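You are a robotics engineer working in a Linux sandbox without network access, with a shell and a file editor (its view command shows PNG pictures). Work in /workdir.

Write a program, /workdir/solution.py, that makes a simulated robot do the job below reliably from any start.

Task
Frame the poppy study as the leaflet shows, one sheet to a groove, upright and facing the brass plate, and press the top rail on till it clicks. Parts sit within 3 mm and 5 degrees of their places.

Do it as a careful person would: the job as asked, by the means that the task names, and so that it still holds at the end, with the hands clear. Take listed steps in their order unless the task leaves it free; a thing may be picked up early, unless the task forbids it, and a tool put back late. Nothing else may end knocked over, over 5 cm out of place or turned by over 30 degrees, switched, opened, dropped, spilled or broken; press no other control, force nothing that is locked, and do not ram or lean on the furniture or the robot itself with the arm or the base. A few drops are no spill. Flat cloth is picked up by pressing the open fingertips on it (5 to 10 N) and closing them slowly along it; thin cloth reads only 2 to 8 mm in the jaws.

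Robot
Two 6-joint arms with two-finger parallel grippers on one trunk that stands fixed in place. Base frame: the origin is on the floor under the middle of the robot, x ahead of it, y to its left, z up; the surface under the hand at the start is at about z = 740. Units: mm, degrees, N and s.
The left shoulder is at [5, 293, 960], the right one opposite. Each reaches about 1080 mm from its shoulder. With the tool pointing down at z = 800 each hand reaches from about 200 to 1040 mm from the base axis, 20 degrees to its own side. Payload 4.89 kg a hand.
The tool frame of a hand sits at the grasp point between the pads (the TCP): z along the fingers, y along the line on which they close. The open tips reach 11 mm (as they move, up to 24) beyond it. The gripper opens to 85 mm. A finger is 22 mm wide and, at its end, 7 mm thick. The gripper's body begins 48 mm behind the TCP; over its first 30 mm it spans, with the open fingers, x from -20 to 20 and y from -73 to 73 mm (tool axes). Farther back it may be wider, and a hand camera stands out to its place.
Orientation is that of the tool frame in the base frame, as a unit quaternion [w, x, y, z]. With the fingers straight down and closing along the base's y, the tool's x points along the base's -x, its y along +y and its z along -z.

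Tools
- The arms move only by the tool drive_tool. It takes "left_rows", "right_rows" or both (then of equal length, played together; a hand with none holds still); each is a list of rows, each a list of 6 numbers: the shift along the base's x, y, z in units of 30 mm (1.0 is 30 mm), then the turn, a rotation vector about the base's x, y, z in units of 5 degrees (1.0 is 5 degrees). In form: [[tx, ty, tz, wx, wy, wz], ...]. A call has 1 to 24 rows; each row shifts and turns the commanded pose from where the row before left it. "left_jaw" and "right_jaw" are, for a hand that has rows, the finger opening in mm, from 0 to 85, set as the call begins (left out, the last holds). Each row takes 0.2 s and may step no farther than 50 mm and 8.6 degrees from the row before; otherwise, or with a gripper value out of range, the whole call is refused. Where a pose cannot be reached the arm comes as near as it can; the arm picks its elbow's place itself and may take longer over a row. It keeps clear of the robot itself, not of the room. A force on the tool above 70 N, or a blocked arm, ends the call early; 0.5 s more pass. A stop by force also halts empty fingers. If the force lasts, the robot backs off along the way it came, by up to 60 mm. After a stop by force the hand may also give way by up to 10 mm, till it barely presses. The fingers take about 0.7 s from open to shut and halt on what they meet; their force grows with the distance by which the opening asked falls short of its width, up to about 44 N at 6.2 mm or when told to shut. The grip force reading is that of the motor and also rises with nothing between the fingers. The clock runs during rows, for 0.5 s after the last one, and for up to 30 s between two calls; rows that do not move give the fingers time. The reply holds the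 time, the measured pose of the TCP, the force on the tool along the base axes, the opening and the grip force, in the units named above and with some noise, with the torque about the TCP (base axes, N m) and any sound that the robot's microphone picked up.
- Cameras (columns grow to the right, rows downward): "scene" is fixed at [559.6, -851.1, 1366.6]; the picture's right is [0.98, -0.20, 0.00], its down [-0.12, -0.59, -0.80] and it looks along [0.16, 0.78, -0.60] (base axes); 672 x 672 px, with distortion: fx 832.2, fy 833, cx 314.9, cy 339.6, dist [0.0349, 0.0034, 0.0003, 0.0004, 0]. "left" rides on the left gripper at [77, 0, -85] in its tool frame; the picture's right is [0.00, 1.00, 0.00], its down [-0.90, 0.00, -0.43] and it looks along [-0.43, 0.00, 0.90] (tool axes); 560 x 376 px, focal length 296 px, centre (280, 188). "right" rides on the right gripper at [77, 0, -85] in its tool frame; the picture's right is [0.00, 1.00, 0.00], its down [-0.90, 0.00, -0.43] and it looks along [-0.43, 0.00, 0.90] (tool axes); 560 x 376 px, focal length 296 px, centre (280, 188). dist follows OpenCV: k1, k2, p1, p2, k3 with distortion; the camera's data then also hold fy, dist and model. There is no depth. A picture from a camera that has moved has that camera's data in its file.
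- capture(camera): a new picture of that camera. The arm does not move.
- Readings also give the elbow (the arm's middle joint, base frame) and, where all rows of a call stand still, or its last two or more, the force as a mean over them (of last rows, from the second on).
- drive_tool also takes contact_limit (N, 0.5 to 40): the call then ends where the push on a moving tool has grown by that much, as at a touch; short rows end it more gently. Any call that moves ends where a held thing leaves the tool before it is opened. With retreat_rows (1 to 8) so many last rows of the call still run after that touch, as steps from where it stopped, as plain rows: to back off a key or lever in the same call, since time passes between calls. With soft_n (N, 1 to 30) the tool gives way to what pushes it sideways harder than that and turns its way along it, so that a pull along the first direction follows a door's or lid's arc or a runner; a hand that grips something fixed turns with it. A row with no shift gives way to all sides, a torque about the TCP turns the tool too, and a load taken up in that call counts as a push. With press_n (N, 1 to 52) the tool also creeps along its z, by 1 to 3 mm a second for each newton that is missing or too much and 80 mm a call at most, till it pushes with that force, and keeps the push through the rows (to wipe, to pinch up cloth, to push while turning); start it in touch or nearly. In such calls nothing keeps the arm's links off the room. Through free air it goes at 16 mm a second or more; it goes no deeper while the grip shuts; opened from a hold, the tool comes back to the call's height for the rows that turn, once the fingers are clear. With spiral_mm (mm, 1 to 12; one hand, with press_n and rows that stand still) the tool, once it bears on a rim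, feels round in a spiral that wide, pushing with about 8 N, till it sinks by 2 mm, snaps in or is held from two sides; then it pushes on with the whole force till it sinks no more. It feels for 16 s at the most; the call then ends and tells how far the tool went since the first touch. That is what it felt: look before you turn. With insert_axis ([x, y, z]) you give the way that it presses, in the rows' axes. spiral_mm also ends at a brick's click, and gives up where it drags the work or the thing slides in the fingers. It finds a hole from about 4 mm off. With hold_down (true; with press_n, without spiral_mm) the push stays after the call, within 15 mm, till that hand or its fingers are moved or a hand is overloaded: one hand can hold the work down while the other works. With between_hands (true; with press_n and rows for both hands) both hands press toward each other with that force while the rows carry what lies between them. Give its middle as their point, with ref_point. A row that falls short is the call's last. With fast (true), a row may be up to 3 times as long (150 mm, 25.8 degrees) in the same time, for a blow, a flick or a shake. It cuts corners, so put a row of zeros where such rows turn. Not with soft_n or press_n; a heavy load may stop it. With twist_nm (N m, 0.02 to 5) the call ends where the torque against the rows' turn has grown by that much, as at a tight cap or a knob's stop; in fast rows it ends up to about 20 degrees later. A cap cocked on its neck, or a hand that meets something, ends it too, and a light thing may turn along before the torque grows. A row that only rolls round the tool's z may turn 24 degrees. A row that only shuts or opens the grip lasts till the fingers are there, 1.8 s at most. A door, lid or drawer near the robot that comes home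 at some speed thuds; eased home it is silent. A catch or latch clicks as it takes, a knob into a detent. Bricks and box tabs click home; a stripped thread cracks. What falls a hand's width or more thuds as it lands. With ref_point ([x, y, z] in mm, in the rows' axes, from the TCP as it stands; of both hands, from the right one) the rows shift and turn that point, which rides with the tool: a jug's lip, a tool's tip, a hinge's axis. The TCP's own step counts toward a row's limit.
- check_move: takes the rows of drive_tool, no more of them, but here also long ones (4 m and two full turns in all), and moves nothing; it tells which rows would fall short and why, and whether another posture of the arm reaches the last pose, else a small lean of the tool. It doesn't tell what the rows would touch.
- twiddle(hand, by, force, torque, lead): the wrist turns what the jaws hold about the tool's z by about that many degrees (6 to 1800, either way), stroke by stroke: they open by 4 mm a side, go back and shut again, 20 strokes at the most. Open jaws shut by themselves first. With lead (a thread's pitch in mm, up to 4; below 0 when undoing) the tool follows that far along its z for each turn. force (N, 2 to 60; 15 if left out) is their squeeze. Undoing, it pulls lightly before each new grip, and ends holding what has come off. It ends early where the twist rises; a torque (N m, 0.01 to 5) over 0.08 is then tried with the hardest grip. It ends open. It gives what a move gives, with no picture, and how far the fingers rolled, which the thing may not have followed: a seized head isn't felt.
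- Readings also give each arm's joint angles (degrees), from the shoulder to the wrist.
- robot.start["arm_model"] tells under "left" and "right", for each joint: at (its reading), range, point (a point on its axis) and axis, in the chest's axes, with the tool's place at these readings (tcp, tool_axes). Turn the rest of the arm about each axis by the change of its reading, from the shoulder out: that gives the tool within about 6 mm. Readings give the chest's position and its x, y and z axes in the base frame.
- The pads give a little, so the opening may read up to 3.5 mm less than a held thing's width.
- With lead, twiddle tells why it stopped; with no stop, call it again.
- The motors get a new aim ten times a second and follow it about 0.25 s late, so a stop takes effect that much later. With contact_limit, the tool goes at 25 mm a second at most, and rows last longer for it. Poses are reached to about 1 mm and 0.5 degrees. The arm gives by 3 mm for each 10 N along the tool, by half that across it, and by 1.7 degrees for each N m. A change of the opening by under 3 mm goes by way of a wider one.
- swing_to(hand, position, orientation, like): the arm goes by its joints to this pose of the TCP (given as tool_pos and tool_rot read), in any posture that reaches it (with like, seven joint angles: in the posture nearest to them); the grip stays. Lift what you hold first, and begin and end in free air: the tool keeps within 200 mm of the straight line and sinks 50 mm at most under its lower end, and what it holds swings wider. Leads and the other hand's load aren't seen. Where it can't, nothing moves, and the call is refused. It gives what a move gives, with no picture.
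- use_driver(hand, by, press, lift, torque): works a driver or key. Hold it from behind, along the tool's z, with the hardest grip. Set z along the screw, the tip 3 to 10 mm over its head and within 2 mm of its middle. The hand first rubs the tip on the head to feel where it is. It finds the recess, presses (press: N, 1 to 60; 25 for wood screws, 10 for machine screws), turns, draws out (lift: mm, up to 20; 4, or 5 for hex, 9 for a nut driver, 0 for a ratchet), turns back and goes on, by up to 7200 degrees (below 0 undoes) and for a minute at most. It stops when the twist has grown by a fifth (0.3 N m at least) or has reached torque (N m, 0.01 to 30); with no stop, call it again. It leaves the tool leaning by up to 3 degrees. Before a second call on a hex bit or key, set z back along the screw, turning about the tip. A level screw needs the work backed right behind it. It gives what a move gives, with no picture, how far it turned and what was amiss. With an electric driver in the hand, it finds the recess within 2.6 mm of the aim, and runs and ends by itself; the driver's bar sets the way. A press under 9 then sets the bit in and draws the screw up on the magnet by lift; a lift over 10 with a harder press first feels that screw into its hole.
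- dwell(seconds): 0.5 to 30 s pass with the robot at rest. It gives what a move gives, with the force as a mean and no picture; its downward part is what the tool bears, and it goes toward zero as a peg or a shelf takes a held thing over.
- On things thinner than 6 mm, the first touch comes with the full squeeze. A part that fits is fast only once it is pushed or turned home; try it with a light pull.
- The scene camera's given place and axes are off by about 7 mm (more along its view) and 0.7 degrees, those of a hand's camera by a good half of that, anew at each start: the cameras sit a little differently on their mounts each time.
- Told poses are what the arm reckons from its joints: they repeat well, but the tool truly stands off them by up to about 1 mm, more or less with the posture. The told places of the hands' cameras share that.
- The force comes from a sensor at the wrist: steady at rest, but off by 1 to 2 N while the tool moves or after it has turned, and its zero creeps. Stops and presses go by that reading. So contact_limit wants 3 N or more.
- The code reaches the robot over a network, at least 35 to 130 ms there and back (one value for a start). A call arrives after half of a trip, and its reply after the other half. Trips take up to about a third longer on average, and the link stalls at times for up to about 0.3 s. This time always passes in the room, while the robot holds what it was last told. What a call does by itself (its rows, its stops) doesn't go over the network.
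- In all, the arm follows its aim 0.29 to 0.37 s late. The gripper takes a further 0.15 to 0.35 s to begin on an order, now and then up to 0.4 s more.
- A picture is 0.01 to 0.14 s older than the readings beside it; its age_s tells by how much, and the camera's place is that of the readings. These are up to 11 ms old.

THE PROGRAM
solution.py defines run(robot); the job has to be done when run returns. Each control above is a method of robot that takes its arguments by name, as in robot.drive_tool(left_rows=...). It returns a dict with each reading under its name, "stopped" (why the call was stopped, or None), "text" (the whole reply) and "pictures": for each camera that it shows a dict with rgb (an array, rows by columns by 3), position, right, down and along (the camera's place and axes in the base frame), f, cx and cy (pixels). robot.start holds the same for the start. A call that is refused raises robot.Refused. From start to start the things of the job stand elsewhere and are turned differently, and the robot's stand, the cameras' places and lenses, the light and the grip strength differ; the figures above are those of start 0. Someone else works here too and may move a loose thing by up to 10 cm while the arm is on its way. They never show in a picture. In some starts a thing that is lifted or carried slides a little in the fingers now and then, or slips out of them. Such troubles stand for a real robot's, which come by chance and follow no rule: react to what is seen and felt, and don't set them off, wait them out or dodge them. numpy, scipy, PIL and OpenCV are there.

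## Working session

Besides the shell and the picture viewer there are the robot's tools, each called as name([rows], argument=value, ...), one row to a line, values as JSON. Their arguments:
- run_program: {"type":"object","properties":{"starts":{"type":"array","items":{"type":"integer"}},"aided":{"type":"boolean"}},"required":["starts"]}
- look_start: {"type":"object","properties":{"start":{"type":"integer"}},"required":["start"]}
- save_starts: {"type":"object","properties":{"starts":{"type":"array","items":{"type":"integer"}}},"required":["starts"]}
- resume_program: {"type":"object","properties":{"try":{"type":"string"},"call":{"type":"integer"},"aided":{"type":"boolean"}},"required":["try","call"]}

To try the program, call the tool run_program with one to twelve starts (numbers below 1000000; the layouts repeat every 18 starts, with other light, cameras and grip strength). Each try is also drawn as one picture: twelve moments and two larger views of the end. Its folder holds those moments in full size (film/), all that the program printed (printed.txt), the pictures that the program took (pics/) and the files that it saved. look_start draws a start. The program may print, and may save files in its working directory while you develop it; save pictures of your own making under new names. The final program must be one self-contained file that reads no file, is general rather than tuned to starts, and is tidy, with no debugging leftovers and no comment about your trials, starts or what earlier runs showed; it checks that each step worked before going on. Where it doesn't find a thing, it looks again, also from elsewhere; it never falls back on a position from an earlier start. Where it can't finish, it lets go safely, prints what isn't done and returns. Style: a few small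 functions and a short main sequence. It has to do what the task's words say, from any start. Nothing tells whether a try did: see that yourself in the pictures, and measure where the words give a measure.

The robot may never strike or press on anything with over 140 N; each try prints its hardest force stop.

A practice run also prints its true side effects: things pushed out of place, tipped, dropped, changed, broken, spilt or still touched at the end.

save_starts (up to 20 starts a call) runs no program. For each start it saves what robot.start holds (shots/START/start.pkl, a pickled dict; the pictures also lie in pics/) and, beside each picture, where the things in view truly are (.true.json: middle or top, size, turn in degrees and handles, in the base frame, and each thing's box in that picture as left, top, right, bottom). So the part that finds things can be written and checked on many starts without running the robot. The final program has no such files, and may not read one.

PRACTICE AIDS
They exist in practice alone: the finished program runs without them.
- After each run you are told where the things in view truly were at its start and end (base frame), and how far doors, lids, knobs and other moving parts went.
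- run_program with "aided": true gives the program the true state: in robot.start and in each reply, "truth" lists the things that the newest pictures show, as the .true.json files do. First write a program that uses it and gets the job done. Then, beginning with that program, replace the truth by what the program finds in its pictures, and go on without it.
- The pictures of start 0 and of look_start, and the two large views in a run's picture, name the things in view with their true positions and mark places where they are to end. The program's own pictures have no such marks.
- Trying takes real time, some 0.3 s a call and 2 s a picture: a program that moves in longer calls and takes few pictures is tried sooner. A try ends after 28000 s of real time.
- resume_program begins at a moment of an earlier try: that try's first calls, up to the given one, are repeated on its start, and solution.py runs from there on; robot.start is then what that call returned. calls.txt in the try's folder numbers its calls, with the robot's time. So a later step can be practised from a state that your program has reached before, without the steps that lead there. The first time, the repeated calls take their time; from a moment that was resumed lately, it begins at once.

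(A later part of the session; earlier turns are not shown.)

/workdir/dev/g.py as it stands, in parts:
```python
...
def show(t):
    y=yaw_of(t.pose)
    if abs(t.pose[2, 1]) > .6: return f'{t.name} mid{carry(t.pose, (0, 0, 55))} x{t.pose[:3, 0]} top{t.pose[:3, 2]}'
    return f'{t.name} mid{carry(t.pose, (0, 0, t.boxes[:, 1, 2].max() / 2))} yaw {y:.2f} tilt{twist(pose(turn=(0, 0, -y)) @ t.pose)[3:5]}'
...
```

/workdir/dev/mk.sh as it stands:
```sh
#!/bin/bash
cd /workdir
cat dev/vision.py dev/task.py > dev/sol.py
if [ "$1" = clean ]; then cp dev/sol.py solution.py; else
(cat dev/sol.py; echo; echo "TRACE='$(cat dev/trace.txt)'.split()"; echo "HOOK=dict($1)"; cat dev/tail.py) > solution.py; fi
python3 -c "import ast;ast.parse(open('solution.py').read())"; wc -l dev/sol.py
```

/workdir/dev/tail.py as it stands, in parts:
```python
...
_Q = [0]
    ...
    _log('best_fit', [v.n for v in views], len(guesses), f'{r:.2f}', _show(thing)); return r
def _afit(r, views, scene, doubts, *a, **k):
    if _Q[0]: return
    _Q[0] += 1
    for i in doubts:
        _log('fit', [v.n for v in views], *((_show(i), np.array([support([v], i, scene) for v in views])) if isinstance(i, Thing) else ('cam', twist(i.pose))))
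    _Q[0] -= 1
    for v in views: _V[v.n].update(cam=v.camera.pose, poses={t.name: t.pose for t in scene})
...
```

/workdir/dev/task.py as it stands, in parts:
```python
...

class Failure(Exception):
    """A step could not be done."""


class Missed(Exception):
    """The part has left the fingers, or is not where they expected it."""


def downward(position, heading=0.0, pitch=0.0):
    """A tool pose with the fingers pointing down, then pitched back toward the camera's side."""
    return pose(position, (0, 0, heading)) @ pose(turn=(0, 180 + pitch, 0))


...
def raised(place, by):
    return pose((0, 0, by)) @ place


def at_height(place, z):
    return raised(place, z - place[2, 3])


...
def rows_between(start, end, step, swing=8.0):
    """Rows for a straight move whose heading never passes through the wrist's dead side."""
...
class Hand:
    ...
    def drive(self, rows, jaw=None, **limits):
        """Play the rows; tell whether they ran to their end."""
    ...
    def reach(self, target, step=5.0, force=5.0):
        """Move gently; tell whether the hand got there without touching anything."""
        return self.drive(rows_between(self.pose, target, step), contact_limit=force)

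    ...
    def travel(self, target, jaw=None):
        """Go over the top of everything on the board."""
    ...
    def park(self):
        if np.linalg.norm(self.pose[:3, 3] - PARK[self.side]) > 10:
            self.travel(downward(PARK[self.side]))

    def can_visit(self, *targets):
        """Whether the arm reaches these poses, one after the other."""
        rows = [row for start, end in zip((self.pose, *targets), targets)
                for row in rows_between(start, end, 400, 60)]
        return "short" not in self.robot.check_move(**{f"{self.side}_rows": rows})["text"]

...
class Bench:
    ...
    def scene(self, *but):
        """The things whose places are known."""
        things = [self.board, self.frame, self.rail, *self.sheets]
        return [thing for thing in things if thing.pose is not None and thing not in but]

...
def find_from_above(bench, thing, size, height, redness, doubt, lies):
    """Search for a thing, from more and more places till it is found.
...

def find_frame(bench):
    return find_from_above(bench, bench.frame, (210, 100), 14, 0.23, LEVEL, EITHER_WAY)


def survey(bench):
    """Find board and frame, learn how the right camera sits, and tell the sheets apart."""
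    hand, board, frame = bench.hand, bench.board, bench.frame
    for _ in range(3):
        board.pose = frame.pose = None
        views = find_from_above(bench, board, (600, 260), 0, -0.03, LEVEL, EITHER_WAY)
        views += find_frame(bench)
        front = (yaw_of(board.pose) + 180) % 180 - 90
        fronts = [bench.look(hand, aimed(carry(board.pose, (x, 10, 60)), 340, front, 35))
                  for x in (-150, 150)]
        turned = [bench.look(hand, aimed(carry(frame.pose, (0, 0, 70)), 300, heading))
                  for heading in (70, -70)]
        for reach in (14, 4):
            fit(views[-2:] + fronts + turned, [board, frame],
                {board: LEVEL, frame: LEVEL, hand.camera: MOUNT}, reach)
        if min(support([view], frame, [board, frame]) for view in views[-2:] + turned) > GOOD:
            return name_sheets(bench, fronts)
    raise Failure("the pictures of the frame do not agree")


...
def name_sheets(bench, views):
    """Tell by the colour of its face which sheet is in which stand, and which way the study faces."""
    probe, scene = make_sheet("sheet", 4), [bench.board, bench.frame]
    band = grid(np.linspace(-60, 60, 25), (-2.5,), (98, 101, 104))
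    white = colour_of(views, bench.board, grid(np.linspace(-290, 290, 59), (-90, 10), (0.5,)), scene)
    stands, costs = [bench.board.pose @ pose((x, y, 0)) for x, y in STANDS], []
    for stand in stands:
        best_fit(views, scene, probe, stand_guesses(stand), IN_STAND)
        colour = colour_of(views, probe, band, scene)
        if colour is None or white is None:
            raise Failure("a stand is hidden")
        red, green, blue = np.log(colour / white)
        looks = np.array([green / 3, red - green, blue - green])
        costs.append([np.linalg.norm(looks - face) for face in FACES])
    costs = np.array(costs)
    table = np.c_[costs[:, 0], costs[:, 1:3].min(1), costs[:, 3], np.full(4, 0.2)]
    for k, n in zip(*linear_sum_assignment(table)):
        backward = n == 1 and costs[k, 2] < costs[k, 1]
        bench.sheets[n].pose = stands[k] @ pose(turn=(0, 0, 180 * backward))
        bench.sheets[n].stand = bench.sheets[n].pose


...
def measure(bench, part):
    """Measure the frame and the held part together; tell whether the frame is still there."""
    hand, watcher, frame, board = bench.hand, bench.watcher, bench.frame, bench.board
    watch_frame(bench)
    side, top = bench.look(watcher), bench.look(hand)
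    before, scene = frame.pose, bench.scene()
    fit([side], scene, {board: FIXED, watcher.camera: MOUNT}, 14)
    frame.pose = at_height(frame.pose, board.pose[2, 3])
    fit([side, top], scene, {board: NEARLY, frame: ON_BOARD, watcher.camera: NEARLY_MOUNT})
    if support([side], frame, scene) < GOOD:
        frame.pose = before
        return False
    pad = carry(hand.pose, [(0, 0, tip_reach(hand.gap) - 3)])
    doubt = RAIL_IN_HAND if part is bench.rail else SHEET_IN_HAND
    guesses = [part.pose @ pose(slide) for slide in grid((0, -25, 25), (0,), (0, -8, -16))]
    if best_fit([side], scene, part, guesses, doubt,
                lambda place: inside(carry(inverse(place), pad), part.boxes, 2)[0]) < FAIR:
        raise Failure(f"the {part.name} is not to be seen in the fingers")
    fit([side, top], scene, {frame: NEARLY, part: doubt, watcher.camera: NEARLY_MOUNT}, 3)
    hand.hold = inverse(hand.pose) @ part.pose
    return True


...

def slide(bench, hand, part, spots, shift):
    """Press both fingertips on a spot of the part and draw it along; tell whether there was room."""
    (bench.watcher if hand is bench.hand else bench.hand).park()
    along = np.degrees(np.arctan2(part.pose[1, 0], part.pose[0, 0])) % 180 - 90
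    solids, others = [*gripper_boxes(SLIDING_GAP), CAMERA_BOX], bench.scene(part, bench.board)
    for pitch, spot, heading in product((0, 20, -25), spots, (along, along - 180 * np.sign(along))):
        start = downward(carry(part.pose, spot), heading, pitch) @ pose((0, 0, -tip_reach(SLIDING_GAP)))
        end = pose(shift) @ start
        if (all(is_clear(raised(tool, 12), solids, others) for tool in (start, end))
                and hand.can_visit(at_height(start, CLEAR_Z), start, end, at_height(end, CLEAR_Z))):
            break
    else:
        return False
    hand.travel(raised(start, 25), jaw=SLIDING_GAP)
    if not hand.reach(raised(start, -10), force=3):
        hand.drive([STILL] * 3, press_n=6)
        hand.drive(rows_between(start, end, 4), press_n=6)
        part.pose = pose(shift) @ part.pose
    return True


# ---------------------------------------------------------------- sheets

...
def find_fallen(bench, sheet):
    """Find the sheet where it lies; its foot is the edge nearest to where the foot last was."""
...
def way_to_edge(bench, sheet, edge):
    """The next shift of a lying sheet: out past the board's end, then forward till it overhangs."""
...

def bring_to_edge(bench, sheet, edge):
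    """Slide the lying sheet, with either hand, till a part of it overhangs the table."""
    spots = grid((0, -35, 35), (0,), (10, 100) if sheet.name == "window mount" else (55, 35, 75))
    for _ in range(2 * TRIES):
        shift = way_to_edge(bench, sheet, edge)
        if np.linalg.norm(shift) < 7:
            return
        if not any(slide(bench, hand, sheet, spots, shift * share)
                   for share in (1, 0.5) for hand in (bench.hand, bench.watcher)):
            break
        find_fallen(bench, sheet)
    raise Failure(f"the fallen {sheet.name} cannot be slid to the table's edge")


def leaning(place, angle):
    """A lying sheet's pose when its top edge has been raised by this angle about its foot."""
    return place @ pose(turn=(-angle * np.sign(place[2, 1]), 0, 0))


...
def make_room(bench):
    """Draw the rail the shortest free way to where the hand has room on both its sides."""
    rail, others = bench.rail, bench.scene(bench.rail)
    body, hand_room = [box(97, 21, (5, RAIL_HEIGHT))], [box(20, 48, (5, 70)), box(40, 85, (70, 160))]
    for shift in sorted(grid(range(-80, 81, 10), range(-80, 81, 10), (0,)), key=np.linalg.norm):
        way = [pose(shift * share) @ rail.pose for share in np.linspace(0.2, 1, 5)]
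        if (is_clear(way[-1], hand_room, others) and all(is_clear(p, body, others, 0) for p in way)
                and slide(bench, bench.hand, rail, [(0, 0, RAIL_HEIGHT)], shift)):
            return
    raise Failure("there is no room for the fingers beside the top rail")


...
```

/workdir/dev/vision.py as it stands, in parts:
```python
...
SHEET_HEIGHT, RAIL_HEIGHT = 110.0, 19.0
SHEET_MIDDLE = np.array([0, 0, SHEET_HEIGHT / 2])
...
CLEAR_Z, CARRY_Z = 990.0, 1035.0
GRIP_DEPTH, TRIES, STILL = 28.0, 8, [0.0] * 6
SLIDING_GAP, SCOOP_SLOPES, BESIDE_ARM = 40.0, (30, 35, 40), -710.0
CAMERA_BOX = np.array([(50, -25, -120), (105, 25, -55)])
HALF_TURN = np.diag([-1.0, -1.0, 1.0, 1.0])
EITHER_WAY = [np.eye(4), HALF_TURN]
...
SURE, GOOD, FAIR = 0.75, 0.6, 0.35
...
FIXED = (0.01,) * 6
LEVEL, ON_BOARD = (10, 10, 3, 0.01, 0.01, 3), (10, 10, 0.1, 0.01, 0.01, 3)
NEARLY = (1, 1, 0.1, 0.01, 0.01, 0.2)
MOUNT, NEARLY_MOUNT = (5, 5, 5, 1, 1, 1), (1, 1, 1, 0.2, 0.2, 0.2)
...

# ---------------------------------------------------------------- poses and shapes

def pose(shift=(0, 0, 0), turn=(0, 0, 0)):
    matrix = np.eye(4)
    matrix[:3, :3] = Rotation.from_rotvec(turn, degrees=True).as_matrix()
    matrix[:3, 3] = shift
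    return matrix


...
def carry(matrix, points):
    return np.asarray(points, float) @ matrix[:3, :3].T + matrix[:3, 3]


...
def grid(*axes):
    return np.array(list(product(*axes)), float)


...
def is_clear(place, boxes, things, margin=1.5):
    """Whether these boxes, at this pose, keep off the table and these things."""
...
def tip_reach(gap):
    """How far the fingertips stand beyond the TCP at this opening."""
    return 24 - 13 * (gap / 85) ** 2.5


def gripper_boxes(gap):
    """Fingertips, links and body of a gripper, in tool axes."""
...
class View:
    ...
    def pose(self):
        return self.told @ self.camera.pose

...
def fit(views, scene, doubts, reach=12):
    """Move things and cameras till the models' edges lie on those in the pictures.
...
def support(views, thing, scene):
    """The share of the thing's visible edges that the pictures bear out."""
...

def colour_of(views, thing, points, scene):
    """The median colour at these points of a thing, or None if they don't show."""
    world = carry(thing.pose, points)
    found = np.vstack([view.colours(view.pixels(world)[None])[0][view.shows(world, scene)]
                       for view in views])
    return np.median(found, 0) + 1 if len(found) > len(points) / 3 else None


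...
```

```bash
cd /workdir && python3 - <<'EOF'
v=open('dev/vision.py').read()
v=v.replace('''    """The median colour at these points of a thing, or None if they don't show."""''','''    """The median colour at these points of a thing."""''')
v=v.replace('''    return np.median(found, 0) + 1 if len(found) > len(points) / 3 else None
''','''    if len(found) < len(points) / 3:
        raise Failure(f"the {thing.name} is hidden")
    return np.median(found, 0) + 1
''')
v=v.replace('''def colour_of(''','''def calibrate(view, scene, things):
    """Find how the view's camera sits, from things whose places are known."""
    tried = []
    for turn in grid((-1.3, 0, 1.3), (-1.3, 0, 1.3), (0,)):
        view.camera.pose = pose(turn=turn)
        fit([view], scene, {**dict.fromkeys(things, FIXED), view.camera: MOUNT}, 6)
        tried.append((sum(support([view], thing, scene) for thing in things), view.camera.pose))
    view.camera.pose = max(tried, key=lambda result: result[0])[1]


def colour_of(''')
exc='''class Failure(Exception):
    """A step could not be done."""


class Missed(Exception):
    """The part has left the fingers, or is not where they expected it."""


'''
v=v.replace('''# ---------------------------------------------------------------- poses and shapes''',exc+'''# ---------------------------------------------------------------- poses and shapes''')
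open('dev/vision.py','w').write(v)
s=open('dev/task.py').read()
s=s.replace(exc,'')
s=s.replace('''def find_frame(bench):
    return find_from_above(bench, bench.frame, (210, 100), 14, 0.23, LEVEL, EITHER_WAY)
''','''def find_frame(bench):
    """Find the frame; once its front is known, it is taken not to have been turned round."""
    frame, before = bench.frame, bench.frame.pose
    views = find_from_above(bench, frame, (210, 100), 14, 0.23, LEVEL, EITHER_WAY)
    if before is not None and frame.pose[:3, 0] @ before[:3, 0] < 0:
        frame.pose = frame.pose @ HALF_TURN
    return views


def find_brass_plate(frame, views):
    """Turn the frame's pose so that its front is the side with the bright yellow plate."""
    plate = grid(np.linspace(-28, 28, 15), (-40, -36, -32), (14.6,))
    front, back = (colour_of(views, frame, plate * (1, side, 1), [frame]) for side in (1, -1))
    if back[1] ** 2 / back[0] > front[1] ** 2 / front[0]:
        frame.pose = frame.pose @ HALF_TURN
''')
s=s.replace('''        if min(support([view], frame, [board, frame]) for view in views[-2:] + turned) > GOOD:
            return name_sheets(bench, fronts)
''','''        if min(support([view], frame, [board, frame]) for view in views[-2:] + turned) > GOOD:
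            find_brass_plate(frame, views[-2:] + turned)
            return name_sheets(bench, fronts)
''')
s=s.replace('''        colour = colour_of(views, probe, band, scene)
        if colour is None or white is None:
            raise Failure("a stand is hidden")
        red, green, blue = np.log(colour / white)
''','''        red, green, blue = np.log(colour_of(views, probe, band, scene) / white)
''')
s=s.replace('''    fit([side], scene, {board: FIXED, watcher.camera: MOUNT}, 14)
    frame.pose = at_height(frame.pose, board.pose[2, 3])
    fit([side, top], scene, {board: NEARLY, frame: ON_BOARD, watcher.camera: NEARLY_MOUNT})
''','''    calibrate(side, scene, [board, frame])
    fit([side, top], scene, {board: NEARLY, frame: ON_BOARD, watcher.camera: NEARLY_MOUNT}, 6)
''')
a=s.index('def slide('); b=s.index('# ---------------------------------------------------------------- sheets')
s=s[:a]+'''def slide(bench, hand, part, spots, line, shift):
    """Press the fingertips, set along the line, on a spot of the part and draw it along.

    The rear fingertip is held a little lower, to catch an edge. Tells whether there was room.
    """
    (bench.watcher if hand is bench.hand else bench.hand).park()
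    along = np.degrees(np.arctan2(line[1], line[0])) % 180 - 90
    lean = pose(turn=3 * np.cross(shift, (0, 0, 1)) / np.linalg.norm(shift))
    solids, others = [*gripper_boxes(SLIDING_GAP), CAMERA_BOX], bench.scene(part, bench.board)
    for spot, pitch, heading in product(spots, (0, 20, -25), (along, along - 180 * np.sign(along))):
        tips = pose(carry(part.pose, spot)) @ lean @ downward((0, 0, 0), heading, pitch)
        start = tips @ pose((0, 0, -tip_reach(SLIDING_GAP)))
        end = pose(shift) @ start
        if (all(is_clear(raised(tool, 8), solids, others) for tool in (start, end))
                and hand.can_visit(at_height(start, CLEAR_Z), start, end, at_height(end, CLEAR_Z))):
            break
    else:
        return False
    hand.travel(raised(start, 25), jaw=SLIDING_GAP)
    if not hand.reach(raised(start, -25), force=3):
        hand.drive([STILL] * 3, press_n=6)
        hand.drive(rows_between(start, end, 4), press_n=6)
        part.pose = pose(shift) @ part.pose
    return True


'''+s[b:]
a=s.index('def bring_to_edge('); b=s.index('def leaning(')
s=s[:a]+'''def sliding_spots(sheet, shift):
    """Spots to slide a sheet by, best with one finger behind its trailing edge, and the fingers' line."""
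    way = max(np.vstack([np.eye(3), -np.eye(3)]), key=lambda axis: shift @ sheet.pose[:3, :3] @ axis)
    behind = SLIDING_GAP / 2 - 4 - np.abs(way) @ np.ptp(sheet.boxes[0], axis=0) / 2
    return [SHEET_MIDDLE + along * way + across * np.cross(way, (0, 1, 0))
            for along in (behind, 0, 35) for across in (0, -25, 25)], sheet.pose[:3, :3] @ way


def bring_to_edge(bench, sheet, edge):
    """Slide the lying sheet, with either hand, till a part of it overhangs the table."""
    for _ in range(2 * TRIES):
        shift = way_to_edge(bench, sheet, edge)
        if np.linalg.norm(shift) < 7:
            return
        if not any(slide(bench, hand, sheet, *sliding_spots(sheet, shift), shift * share)
                   for share in (1, 0.5) for hand in (bench.hand, bench.watcher)):
            break
        find_fallen(bench, sheet)
    raise Failure(f"the fallen {sheet.name} cannot be slid to the table's edge")


'''+s[b:]
s=s.replace("slide(bench, bench.hand, rail, [(0, 0, RAIL_HEIGHT)], shift)","slide(bench, bench.hand, rail, [(0, 0, RAIL_HEIGHT)], rail.pose[:3, 0], shift)")
open('dev/task.py','w').write(s)
t=open('dev/tail.py').read()
t=t.replace("def _afit(","""_cal = calibrate
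def calibrate(view, scene, things):
    _Q[0] += 1; _cal(view, scene, things); _Q[0] -= 1
def _afit(""")
open('dev/tail.py','w').write(t)
EOF
dev/mk.sh "window=1,glass=-1,backing=-1"
```

```text
1039 dev/sol.py
```

run_program(starts=[37,41,42], aided=true)

```text
start 37: the program ran to its end; ended at 70 s after 44 calls; force stops 0; side effects: none; picture: runs/029_start37/film.png
truly, at the start (base frame, mm): box frame middle [724.0, -197.0, 822.0], turned -85.0 degrees; glass pane middle [620.0, -1.0, 803.0], turned -85.0 degrees; window mount middle [772.0, -398.0, 803.0], turned -85.0 degrees; poppy study middle [659.0, -409.0, 803.0], turned -85.0 degrees; backing board middle [730.0, 10.0, 803.0], turned -85.0 degrees; top rail middle [541.0, -205.0, 755.0], turned 92.0 degrees; framing board middle [684.0, -200.0, 753.0], turned -85.0 degrees
truly, at the end (base frame, mm): box frame middle [724.0, -197.0, 822.0], turned -85.0 degrees; glass pane middle [616.0, -1.0, 803.0], turned -85.0 degrees; window mount middle [772.0, -398.0, 803.0], turned -85.0 degrees; poppy study middle [659.0, -409.0, 803.0], turned -85.0 degrees; backing board middle [676.0, 3.0, 768.0], turned -85.0 degrees; top rail middle [541.0, -205.0, 755.0], turned 92.0 degrees; framing board middle [684.0, -200.0, 753.0], turned -85.0 degrees; yellow painting shirt middle [672.0, 435.0, 764.0], its own corners (two of the hem, then the upper outer ends) [[647.0, 462.0, 741.0], [634.0, 414.0, 742.0], [696.0, 344.0, 741.0], [577.0, 513.0, 743.0]], the middle of its top edge [674.0, 476.0, 741.0], 25% lying open
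Stopped: the table's edge is not to be seen. Not fitted: backing board, poppy study, window mount, glass pane, top rail.

start 41: the program ran to its end; ended at 626 s after 325 calls; force stops 1, the hardest at 70 N; side effects: none; picture: runs/029_start41/film.png
truly, at the start (base frame, mm): box frame middle [704.0, -253.0, 822.0], turned 165.0 degrees; glass pane middle [647.0, -3.0, 803.0], turned -91.0 degrees; window mount middle [750.0, -415.0, 803.0], turned -91.0 degrees; poppy study middle [637.0, -413.0, 803.0], turned -91.0 degrees; backing board middle [757.0, -5.0, 803.0], turned -91.0 degrees; top rail middle [607.0, -45.0, 757.0], turned 88.0 degrees
truly, at the end (base frame, mm): box frame middle [659.0, -244.0, 822.0], turned 174.0 degrees; window mount middle [733.0, -395.0, 803.0], turned -82.0 degrees; poppy study middle [618.0, -412.0, 803.0], turned -82.0 degrees; backing board middle [658.0, -257.0, 830.0], turned -6.0 degrees; frame leaflet middle [1007.0, -295.0, 873.0], turned -83.0 degrees; orange duster middle [849.0, -739.0, 755.0], its own corners [[868.0, -713.0, 741.0], [879.0, -797.0, 741.0], [809.0, -690.0, 741.0], [793.0, -628.0, 741.0]], 35% lying open
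Stopped: the right hand cannot get to [ 965. -414.  818.]. Not fitted: poppy study, window mount, glass pane, top rail.

start 42: the program ran to its end; ended at 354 s after 237 calls; force stops 0; side effects: none; picture: runs/029_start42/film.png
truly, at the start (base frame, mm): box frame middle [721.0, -234.0, 822.0], turned -88.0 degrees; glass pane middle [629.0, -32.0, 803.0], turned -88.0 degrees; window mount middle [756.0, -438.0, 803.0], turned -88.0 degrees; poppy study middle [642.0, -442.0, 803.0], turned -88.0 degrees; backing board middle [739.0, -29.0, 803.0], turned -88.0 degrees; top rail middle [552.0, -164.0, 757.0], turned -102.0 degrees; framing board middle [681.0, -236.0, 753.0], turned -88.0 degrees; frame leaflet middle [961.0, -299.0, 873.0], turned -86.0 degrees
truly, at the end (base frame, mm): box frame middle [725.0, -220.0, 822.0], turned -87.0 degrees; glass pane middle [624.0, -32.0, 803.0], turned -88.0 degrees; window mount middle [758.0, -438.0, 803.0], turned -88.0 degrees; poppy study middle [642.0, -442.0, 803.0], turned -88.0 degrees; backing board middle [684.0, 148.0, 742.0], turned -87.0 degrees; top rail middle [553.0, -164.0, 757.0], turned -102.0 degrees; framing board middle [681.0, -236.0, 753.0], turned -88.0 degrees; frame leaflet middle [1005.0, -298.0, 873.0], turned -93.0 degrees; yellow painting shirt middle [671.0, 385.0, 764.0], its own corners (two of the hem, then the upper outer ends) [[647.0, 412.0, 741.0], [634.0, 364.0, 742.0], [696.0, 294.0, 741.0], [576.0, 463.0, 743.0]], the middle of its top edge [674.0, 426.0, 741.0], 25% lying open
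Stopped: the fallen backing board cannot be slid to the table's edge. Not fitted: backing board, poppy study, window mount, glass pane, top rail.
```

```bash
cd /workdir && f() { n=$(grep -n "HOOK topple $2" runs/$1/log.txt | head -1 | cut -d: -f1); tail -n +$n runs/$1/log.txt | grep "best_fit\|press_n\|STOP\|\* \|!!" | cut -c1-140 | head -$3; echo -----; }; f 029_start42 backing 46; f 029_start37 backing 9 | tail -4
```

```text
       * backing board ([740.0, -29.0, 827.0], -88.0, 0, [772.0, 882.0])
       * backing board ([725.0, -29.0, 825.0], -88.0, 8, [770.0, 880.0])
       * glass pane ([624.0, -32.0, 803.0], -88.0, 7, [748.0, 858.0])
       * backing board ([685.0, -29.0, 768.0], -88.0, 90, [766.0, 770.0])
  best_fit [10, 11] 9 0.35 backing board mid[731.32 -27.11 801.9 ] yaw -88.16 tilt[ 9.16 -0.08]
  best_fit [12, 13] 42 0.97 backing board mid[ 929.29 -144.23  748.7 ] x[-1.   -0.08 -0.06] top[-0.08  1.    0.06]
   best_fit [14, 15] 24 1.00 table's edge mid[ 497.52 -240.02  740.  ] yaw -90.00 tilt[0. 0.]
         * frame leaflet ([997.0, -298.0, 873.0], -91.0, 0, [740.0, 1005.0])
   #57 76.4 r [898.3, -186.8, 789.5] 4.7 F [0.2, 0.1, -0.7] gap 40.4 0.1 {'contact_limit': 3} STOP  the force on the tool changed by as much
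         * frame leaflet ([1000.0, -299.0, 873.0], -92.0, 0, [740.0, 1005.0])
   #58 77.8 r [900.4, -186.5, 786.9] 4.7 F [-2.3, 0.3, 4.2] gap 40.4 0.5 {'press_n': 6}  
         * frame leaflet ([1001.0, -299.0, 873.0], -92.0, 0, [740.0, 1005.0])
   #59 80.0 r [905.7, -160.7, 786.5] 4.6 F [-0.9, 0.5, -0.4] gap 40.4 0.0 {'press_n': 6} STOP  the arm was blocked (forearm on something ou 
         * box frame ([725.0, -221.0, 822.0], -87.0, 0, [748.0, 897.0])
         * frame leaflet ([1005.0, -298.0, 873.0], -93.0, 0, [740.0, 1005.0])
        * box frame ([725.0, -220.0, 822.0], -87.0, 0, [748.0, 896.0])
  best_fit [16, 17] 42 0.86 backing board mid[685.1  -28.28 779.13] x[ 0.03 -0.99  0.15] top[-1.   -0.03 -0.  ]
   #68 93.3 r [685.2, -29.4, 793.4] 1.8 F [-0.2, 0.0, 1.0] gap 40.4 0.2 {'contact_limit': 3} STOP  the force on the tool changed by as much 
   #69 94.7 r [685.2, -29.2, 793.3] 1.8 F [-1.6, -0.4, 6.3] gap 40.4 1.0 {'press_n': 6}  ['hardest press of base, trunk or arm so far: 37 N'
   #70 100.2 r [683.0, 64.2, 788.8] 1.8 F [0.0, -0.4, -0.3] gap 40.4 0.1 {'press_n': 6}  ['hardest press of base, trunk or arm so far: 37 N'
         * backing board ([683.0, 53.0, 760.0], -88.0, 90, [740.0, 779.0])
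         * top rail ([553.0, -164.0, 757.0], -102.0, 0, [748.0, 767.0])
   #71 105.5 r [680.5, 154.3, 771.5] 1.8 F [0.5, -2.3, 4.6] gap 40.8 1.6 {'press_n': 6}  ['hardest press of base, trunk or arm so far: 37 N'
         * backing board ([683.0, 117.0, 747.0], -88.0, 90, [740.0, 753.0])
        * backing board ([682.0, 117.0, 747.0], -88.0, 90, [740.0, 753.0])
  best_fit [18, 19] 42 0.94 backing board mid[683.22 117.64 746.2 ] x[ 0.03 -1.    0.06] top[-1.   -0.03  0.  ]
   #86 119.9 r [683.8, 116.8, 773.8] 1.8 F [-0.1, -0.4, 1.4] gap 40.4 0.0 {'contact_limit': 3} STOP  the force on the tool changed by as muc
   #87 121.2 r [683.8, 116.9, 773.7] 1.8 F [-0.8, -0.7, 6.0] gap 40.4 1.0 {'press_n': 6}  ['hardest press of base, trunk or arm so far: 37 N
   #88 124.2 r [683.2, 156.7, 767.5] 1.8 F [-0.4, -2.0, 4.4] gap 40.8 0.5 {'press_n': 6}  ['hardest press of base, trunk or arm so far: 37 N
         * backing board ([682.0, 143.0, 742.0], -87.0, 90, [740.0, 744.0])
  best_fit [20, 21] 42 0.99 backing board mid[683.05 141.87 742.9 ] x[ 0.05 -1.   -0.02] top[-1.   -0.05  0.01]
   #97 138.0 r [686.4, 81.5, 771.6] 3.0 F [-0.1, -0.4, 1.2] gap 40.4 0.1 {'contact_limit': 3} STOP  the force on the tool changed by as much
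         * glass pane ([624.0, -32.0, 803.0], -88.0, 7, [748.0, 857.0])
   #98 139.3 r [686.3, 81.7, 771.5] 2.9 F [-1.3, -0.9, 6.0] gap 40.8 0.9 {'press_n': 6}  ['hardest press of base, trunk or arm so far: 37 N'
   #99 141.1 r [685.3, 99.1, 768.1] 2.9 F [-0.5, -0.2, -0.6] gap 40.4 0.1 {'press_n': 6}  ['hardest press of base, trunk or arm so far: 37 N
         * glass pane ([624.0, -32.0, 803.0], -88.0, 7, [748.0, 858.0])
  best_fit [22, 23] 42 1.00 backing board mid[683.09 142.58 742.34] x[ 0.05 -1.   -0.03] top[-1.   -0.05  0.01]
   #108 154.8 r [685.9, 82.8, 771.6] 3.0 F [0.1, 0.3, 1.2] gap 40.4 0.1 {'contact_limit': 3} STOP  the force on the tool changed by as much 
         * glass pane ([624.0, -32.0, 803.0], -88.0, 7, [748.0, 857.0])
         * window mount ([757.0, -438.0, 803.0], -88.0, 4, [748.0, 858.0])
   #109 156.1 r [685.9, 83.0, 771.5] 2.9 F [-1.2, -0.1, 5.7] gap 40.4 0.9 {'press_n': 6}  ['hardest press of base, trunk or arm so far: 37 N
   #110 157.8 r [685.6, 99.8, 768.1] 2.9 F [-0.1, -0.3, 0.0] gap 40.4 0.1 {'press_n': 6}  ['hardest press of base, trunk or arm so far: 37 N
         * glass pane ([624.0, -32.0, 803.0], -88.0, 7, [748.0, 858.0])
         * window mount ([756.0, -438.0, 803.0], -88.0, 4, [748.0, 858.0])
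  best_fit [24, 25] 42 1.00 backing board mid[683.34 142.68 742.22] x[ 0.05 -1.   -0.03] top[-1.   -0.05  0.01]
   #119 173.4 r [686.2, 83.5, 771.6] 3.1 F [0.3, -0.1, 1.6] gap 40.4 0.1 {'contact_limit': 3} STOP  the force on the tool changed by as much
-----
   best_fit [14, 15] 24 0.49 table's edge mid[ 432.6  -224.43  740.  ] yaw -88.77 tilt[-0. -0.]
   !! find_table_edge Failure("the table's edge is not to be seen")
  !! pick_fallen Failure("the table's edge is not to be seen")
-----
```

```bash
cd /workdir && n=$(grep -n "\* framing board\|\* frame leaflet" runs/029_start41/log.txt | cut -c1-110); echo "$n"; grep -n "best_fit\|STOP\|!!\|HOOK" runs/029_start41/log.txt | sed -n '8,60p' | cut -c1-135
```

```text
10:       * framing board ([687.0, -209.0, 753.0], -91.0, 0, [740.0, 766.0])
13:       * frame leaflet ([983.0, -293.0, 873.0], -87.0, 0, [740.0, 1005.0])
165:         * framing board ([674.0, -207.0, 753.0], -89.0, 0, [740.0, 766.0])
173:         * framing board ([635.0, -202.0, 753.0], -82.0, 0, [740.0, 766.0])
298:         * frame leaflet ([984.0, -293.0, 873.0], -87.0, 0, [740.0, 1005.0])
301:         * frame leaflet ([991.0, -295.0, 873.0], -85.0, 0, [740.0, 1005.0])
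304:         * frame leaflet ([993.0, -295.0, 873.0], -85.0, 0, [740.0, 1005.0])
525:         * framing board ([635.0, -203.0, 753.0], -82.0, 0, [740.0, 766.0])
584:         * frame leaflet ([1007.0, -295.0, 873.0], -83.0, 0, [740.0, 1005.0])
64: HOOK topple backing board -1
81:  best_fit [10, 11] 9 0.34 backing board mid[747.45  -5.07 801.01] yaw -91.13 tilt[10.1   0.53]
89:  best_fit [12, 13] 42 0.96 backing board mid[702.68  -3.   767.86] x[-0.02 -1.    0.  ] top[-1.    0.02 -0.02]
95:   best_fit [14, 15] 24 1.00 table's edge mid[ 497.68 -203.78  740.  ] yaw -89.94 tilt[-0.  0.]
100:   #47 80.7 r [701.9, -63.2, 791.5] 178.7 F [0.3, 0.2, 0.8] gap 40.1 0.4 {'contact_limit': 3} STOP  the force on the tool changed b
114:  best_fit [16, 17] 42 0.97 backing board mid[710.93 162.04 746.08] x[-0.06 -1.    0.05] top[-1.    0.06  0.  ]
120:   #59 110.0 r [707.7, 101.9, 771.8] -3.4 F [0.5, 0.1, 0.8] gap 40.1 0.5 {'contact_limit': 3} STOP  the force on the tool changed b
132:  best_fit [18, 19] 42 0.98 backing board mid[780.4  171.56 744.07] x[-0.02 -1.    0.01] top[-1.    0.02 -0.01]
153:   #86 130.6 r [820.7, 136.7, 767.6] 88.6 F [-0.1, 0.6, 1.2] gap 40.1 0.0 {'contact_limit': 3} STOP  the force on the tool changed 
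181:  best_fit [20, 21] 42 0.98 backing board mid[524.17 173.08 741.87] x[-0.06 -1.   -0.01] top[-1.    0.06  0.  ]
219:   best_fit [24, 25] 14 0.97 box frame mid[ 659.38 -242.59  817.01] yaw 174.50 tilt[-0. -0.]
231:    best_fit [26] 9 0.98 backing board mid[ 657.76 -255.38  971.72] yaw 174.61 tilt[0.03 0.55]
248:    best_fit [28] 9 0.94 backing board mid[ 658.93 -255.79  944.43] yaw 174.82 tilt[-0.16 -0.19]
267:  #129 215.9 r [658.5, -257.2, 909.0] -5.6 F [0.5, -0.2, 1.7] gap 0.0 12.7 {'contact_limit': 4} STOP  the force on the tool changed
278:  best_fit [31, 32] 9 0.41 poppy study mid[ 629.9  -410.59  801.74] yaw -90.64 tilt[ 8.37 -0.13]
286:  best_fit [33, 34] 42 0.87 poppy study mid[ 909.85 -471.55  787.83] x[ 0.02 -1.    0.05] top[-0.93 -0.    0.38]
292:   best_fit [35, 36] 24 0.98 table's edge mid[ 497.15 -202.49  740.  ] yaw -89.90 tilt[-0.  0.]
297:   #149 246.4 r [909.1, -411.7, 818.3] 1.3 F [0.1, 0.1, 0.2] gap 40.1 0.0 {'contact_limit': 3} STOP  the force on the tool changed 
311:  best_fit [37, 38] 42 0.77 poppy study mid[ 679.59 -427.55  765.07] x[ 0.15 -0.99  0.02] top[-0.99 -0.14  0.03]
316:   #161 271.2 r [671.6, -368.3, 771.7] 8.4 F [0.5, 0.0, 0.1] gap 40.1 0.1 {'contact_limit': 3} STOP  the force on the tool changed 
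331:  best_fit [39, 40] 42 0.78 poppy study mid[ 679.54 -425.71  762.36] x[ 0.15 -0.99 -0.01] top[-0.98 -0.15  0.09]
336:   #173 298.0 r [670.9, -366.2, 771.7] 8.3 F [0.3, 0.3, 0.6] gap 40.1 0.1 {'contact_limit': 3} STOP  the force on the tool changed 
351:  best_fit [41, 42] 42 0.78 poppy study mid[ 679.34 -425.45  761.04] x[ 0.15 -0.99 -0.01] top[-0.99 -0.15  0.07]
356:   #185 324.8 r [671.0, -366.4, 772.0] 8.5 F [0.2, -0.3, 1.2] gap 40.1 0.1 {'contact_limit': 3} STOP  the force on the tool changed
371:  best_fit [43, 44] 42 0.77 poppy study mid[ 679.22 -425.55  761.76] x[ 0.15 -0.99 -0.02] top[-0.98 -0.15  0.09]
376:   #197 351.8 r [671.0, -365.9, 771.7] 8.6 F [-1.1, -0.5, 1.3] gap 40.1 0.1 {'contact_limit': 3} STOP  the force on the tool change
391:  best_fit [45, 46] 42 0.79 poppy study mid[ 679.4  -425.77  762.76] x[ 0.15 -0.99 -0.01] top[-0.98 -0.15  0.09]
396:   #209 378.8 r [671.5, -366.7, 771.7] 8.4 F [0.0, 0.3, 0.9] gap 40.1 0.1 {'contact_limit': 3} STOP  the force on the tool changed 
411:  best_fit [47, 48] 42 0.79 poppy study mid[ 679.16 -425.84  762.53] x[ 0.15 -0.99 -0.02] top[-0.99 -0.15  0.09]
416:   #221 405.8 r [671.2, -366.6, 772.0] 8.2 F [0.0, -0.1, 0.4] gap 40.1 0.1 {'contact_limit': 3} STOP  the force on the tool changed
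431:  best_fit [49, 50] 42 0.77 poppy study mid[ 679.26 -425.69  762.01] x[ 0.14 -0.99 -0.02] top[-0.99 -0.14  0.07]
436:   #233 432.4 r [670.8, -366.2, 771.6] 8.0 F [0.1, 0.1, 0.0] gap 40.1 0.2 {'contact_limit': 3} STOP  the force on the tool changed 
451:  best_fit [51, 52] 42 0.78 poppy study mid[ 679.18 -425.74  762.43] x[ 0.15 -0.99 -0.01] top[-0.98 -0.15  0.1 ]
456:   #245 459.3 r [670.5, -366.3, 771.9] 8.6 F [0.3, -0.6, 0.3] gap 40.1 0.0 {'contact_limit': 3} STOP  the force on the tool changed
471:  best_fit [53, 54] 42 0.80 poppy study mid[ 679.41 -425.1   760.38] x[ 0.14 -0.99 -0.03] top[-0.99 -0.14  0.08]
476:   #257 486.0 r [671.3, -365.9, 772.0] 8.5 F [-0.1, -0.8, 0.4] gap 40.1 0.1 {'contact_limit': 3} STOP  the force on the tool change
491:  best_fit [55, 56] 42 0.78 poppy study mid[ 679.46 -425.96  762.52] x[ 0.14 -0.99 -0.02] top[-0.98 -0.15  0.1 ]
496:   #269 513.0 r [671.2, -366.1, 771.9] 8.2 F [0.4, 0.0, 0.4] gap 40.1 0.0 {'contact_limit': 3} STOP  the force on the tool changed 
511:  best_fit [57, 58] 42 0.77 poppy study mid[ 679.23 -425.68  762.32] x[ 0.15 -0.99 -0.02] top[-0.98 -0.15  0.09]
516:   #281 540.1 r [671.2, -366.7, 772.0] 8.3 F [0.1, -0.2, 0.0] gap 40.1 0.0 {'contact_limit': 3} STOP  the force on the tool changed
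532:  best_fit [59, 60] 42 0.77 poppy study mid[ 679.34 -425.57  760.97] x[ 0.15 -0.99 -0.02] top[-0.99 -0.15  0.08]
537:   #293 567.0 r [671.4, -366.1, 771.6] 8.4 F [0.0, 0.7, 0.6] gap 40.1 0.0 {'contact_limit': 3} STOP  the force on the tool changed 
552:  best_fit [61, 62] 42 0.71 poppy study mid[ 679.27 -425.02  759.82] x[ 0.15 -0.99 -0.02] top[-0.98 -0.15  0.09]
555:  best_fit [62, 63] 42 0.66 poppy study mid[ 661.68 -427.3   759.84] x[ 0.13 -0.98 -0.13] top[-0.99 -0.15  0.08]
558:  best_fit [63, 64] 42 0.47 poppy study mid[ 830.86 -732.53  775.87] x[ 0.81 -0.59  0.  ] top[-0.56 -0.76 -0.33]
561:  best_fit [64, 65] 42 0.68 poppy study mid[ 952.81 -324.65  750.01] x[ 0.02 -1.    0.02] top[-1.   -0.02  0.04]
564:  best_fit [65, 66] 42 0.75 poppy study mid[ 586.06 -441.14  780.78] x[ 0.15 -0.98 -0.1 ] top[-0.93 -0.18  0.33]
576:  best_fit [67, 68] 42 0.85 poppy study mid[ 975.94 -452.86  771.21] x[-1.   -0.09  0.02] top[-0.09  1.    0.02]
583:   #324 623.9 r [964.3, -413.6, 874.6] -174.5 F [1.2, -1.5, 0.1] gap 40.1 0.0 {'right_jaw': 40.0} STOP  the force on the tool passe
585:   !! slide Failure('the right hand cannot get to [ 965. -414.  818.]')
586:  !! pick_fallen Failure('the right hand cannot get to [ 965. -414.  818.]')
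587: !! frame_sheet Failure('the right hand cannot get to [ 965. -414.  818.]')
```

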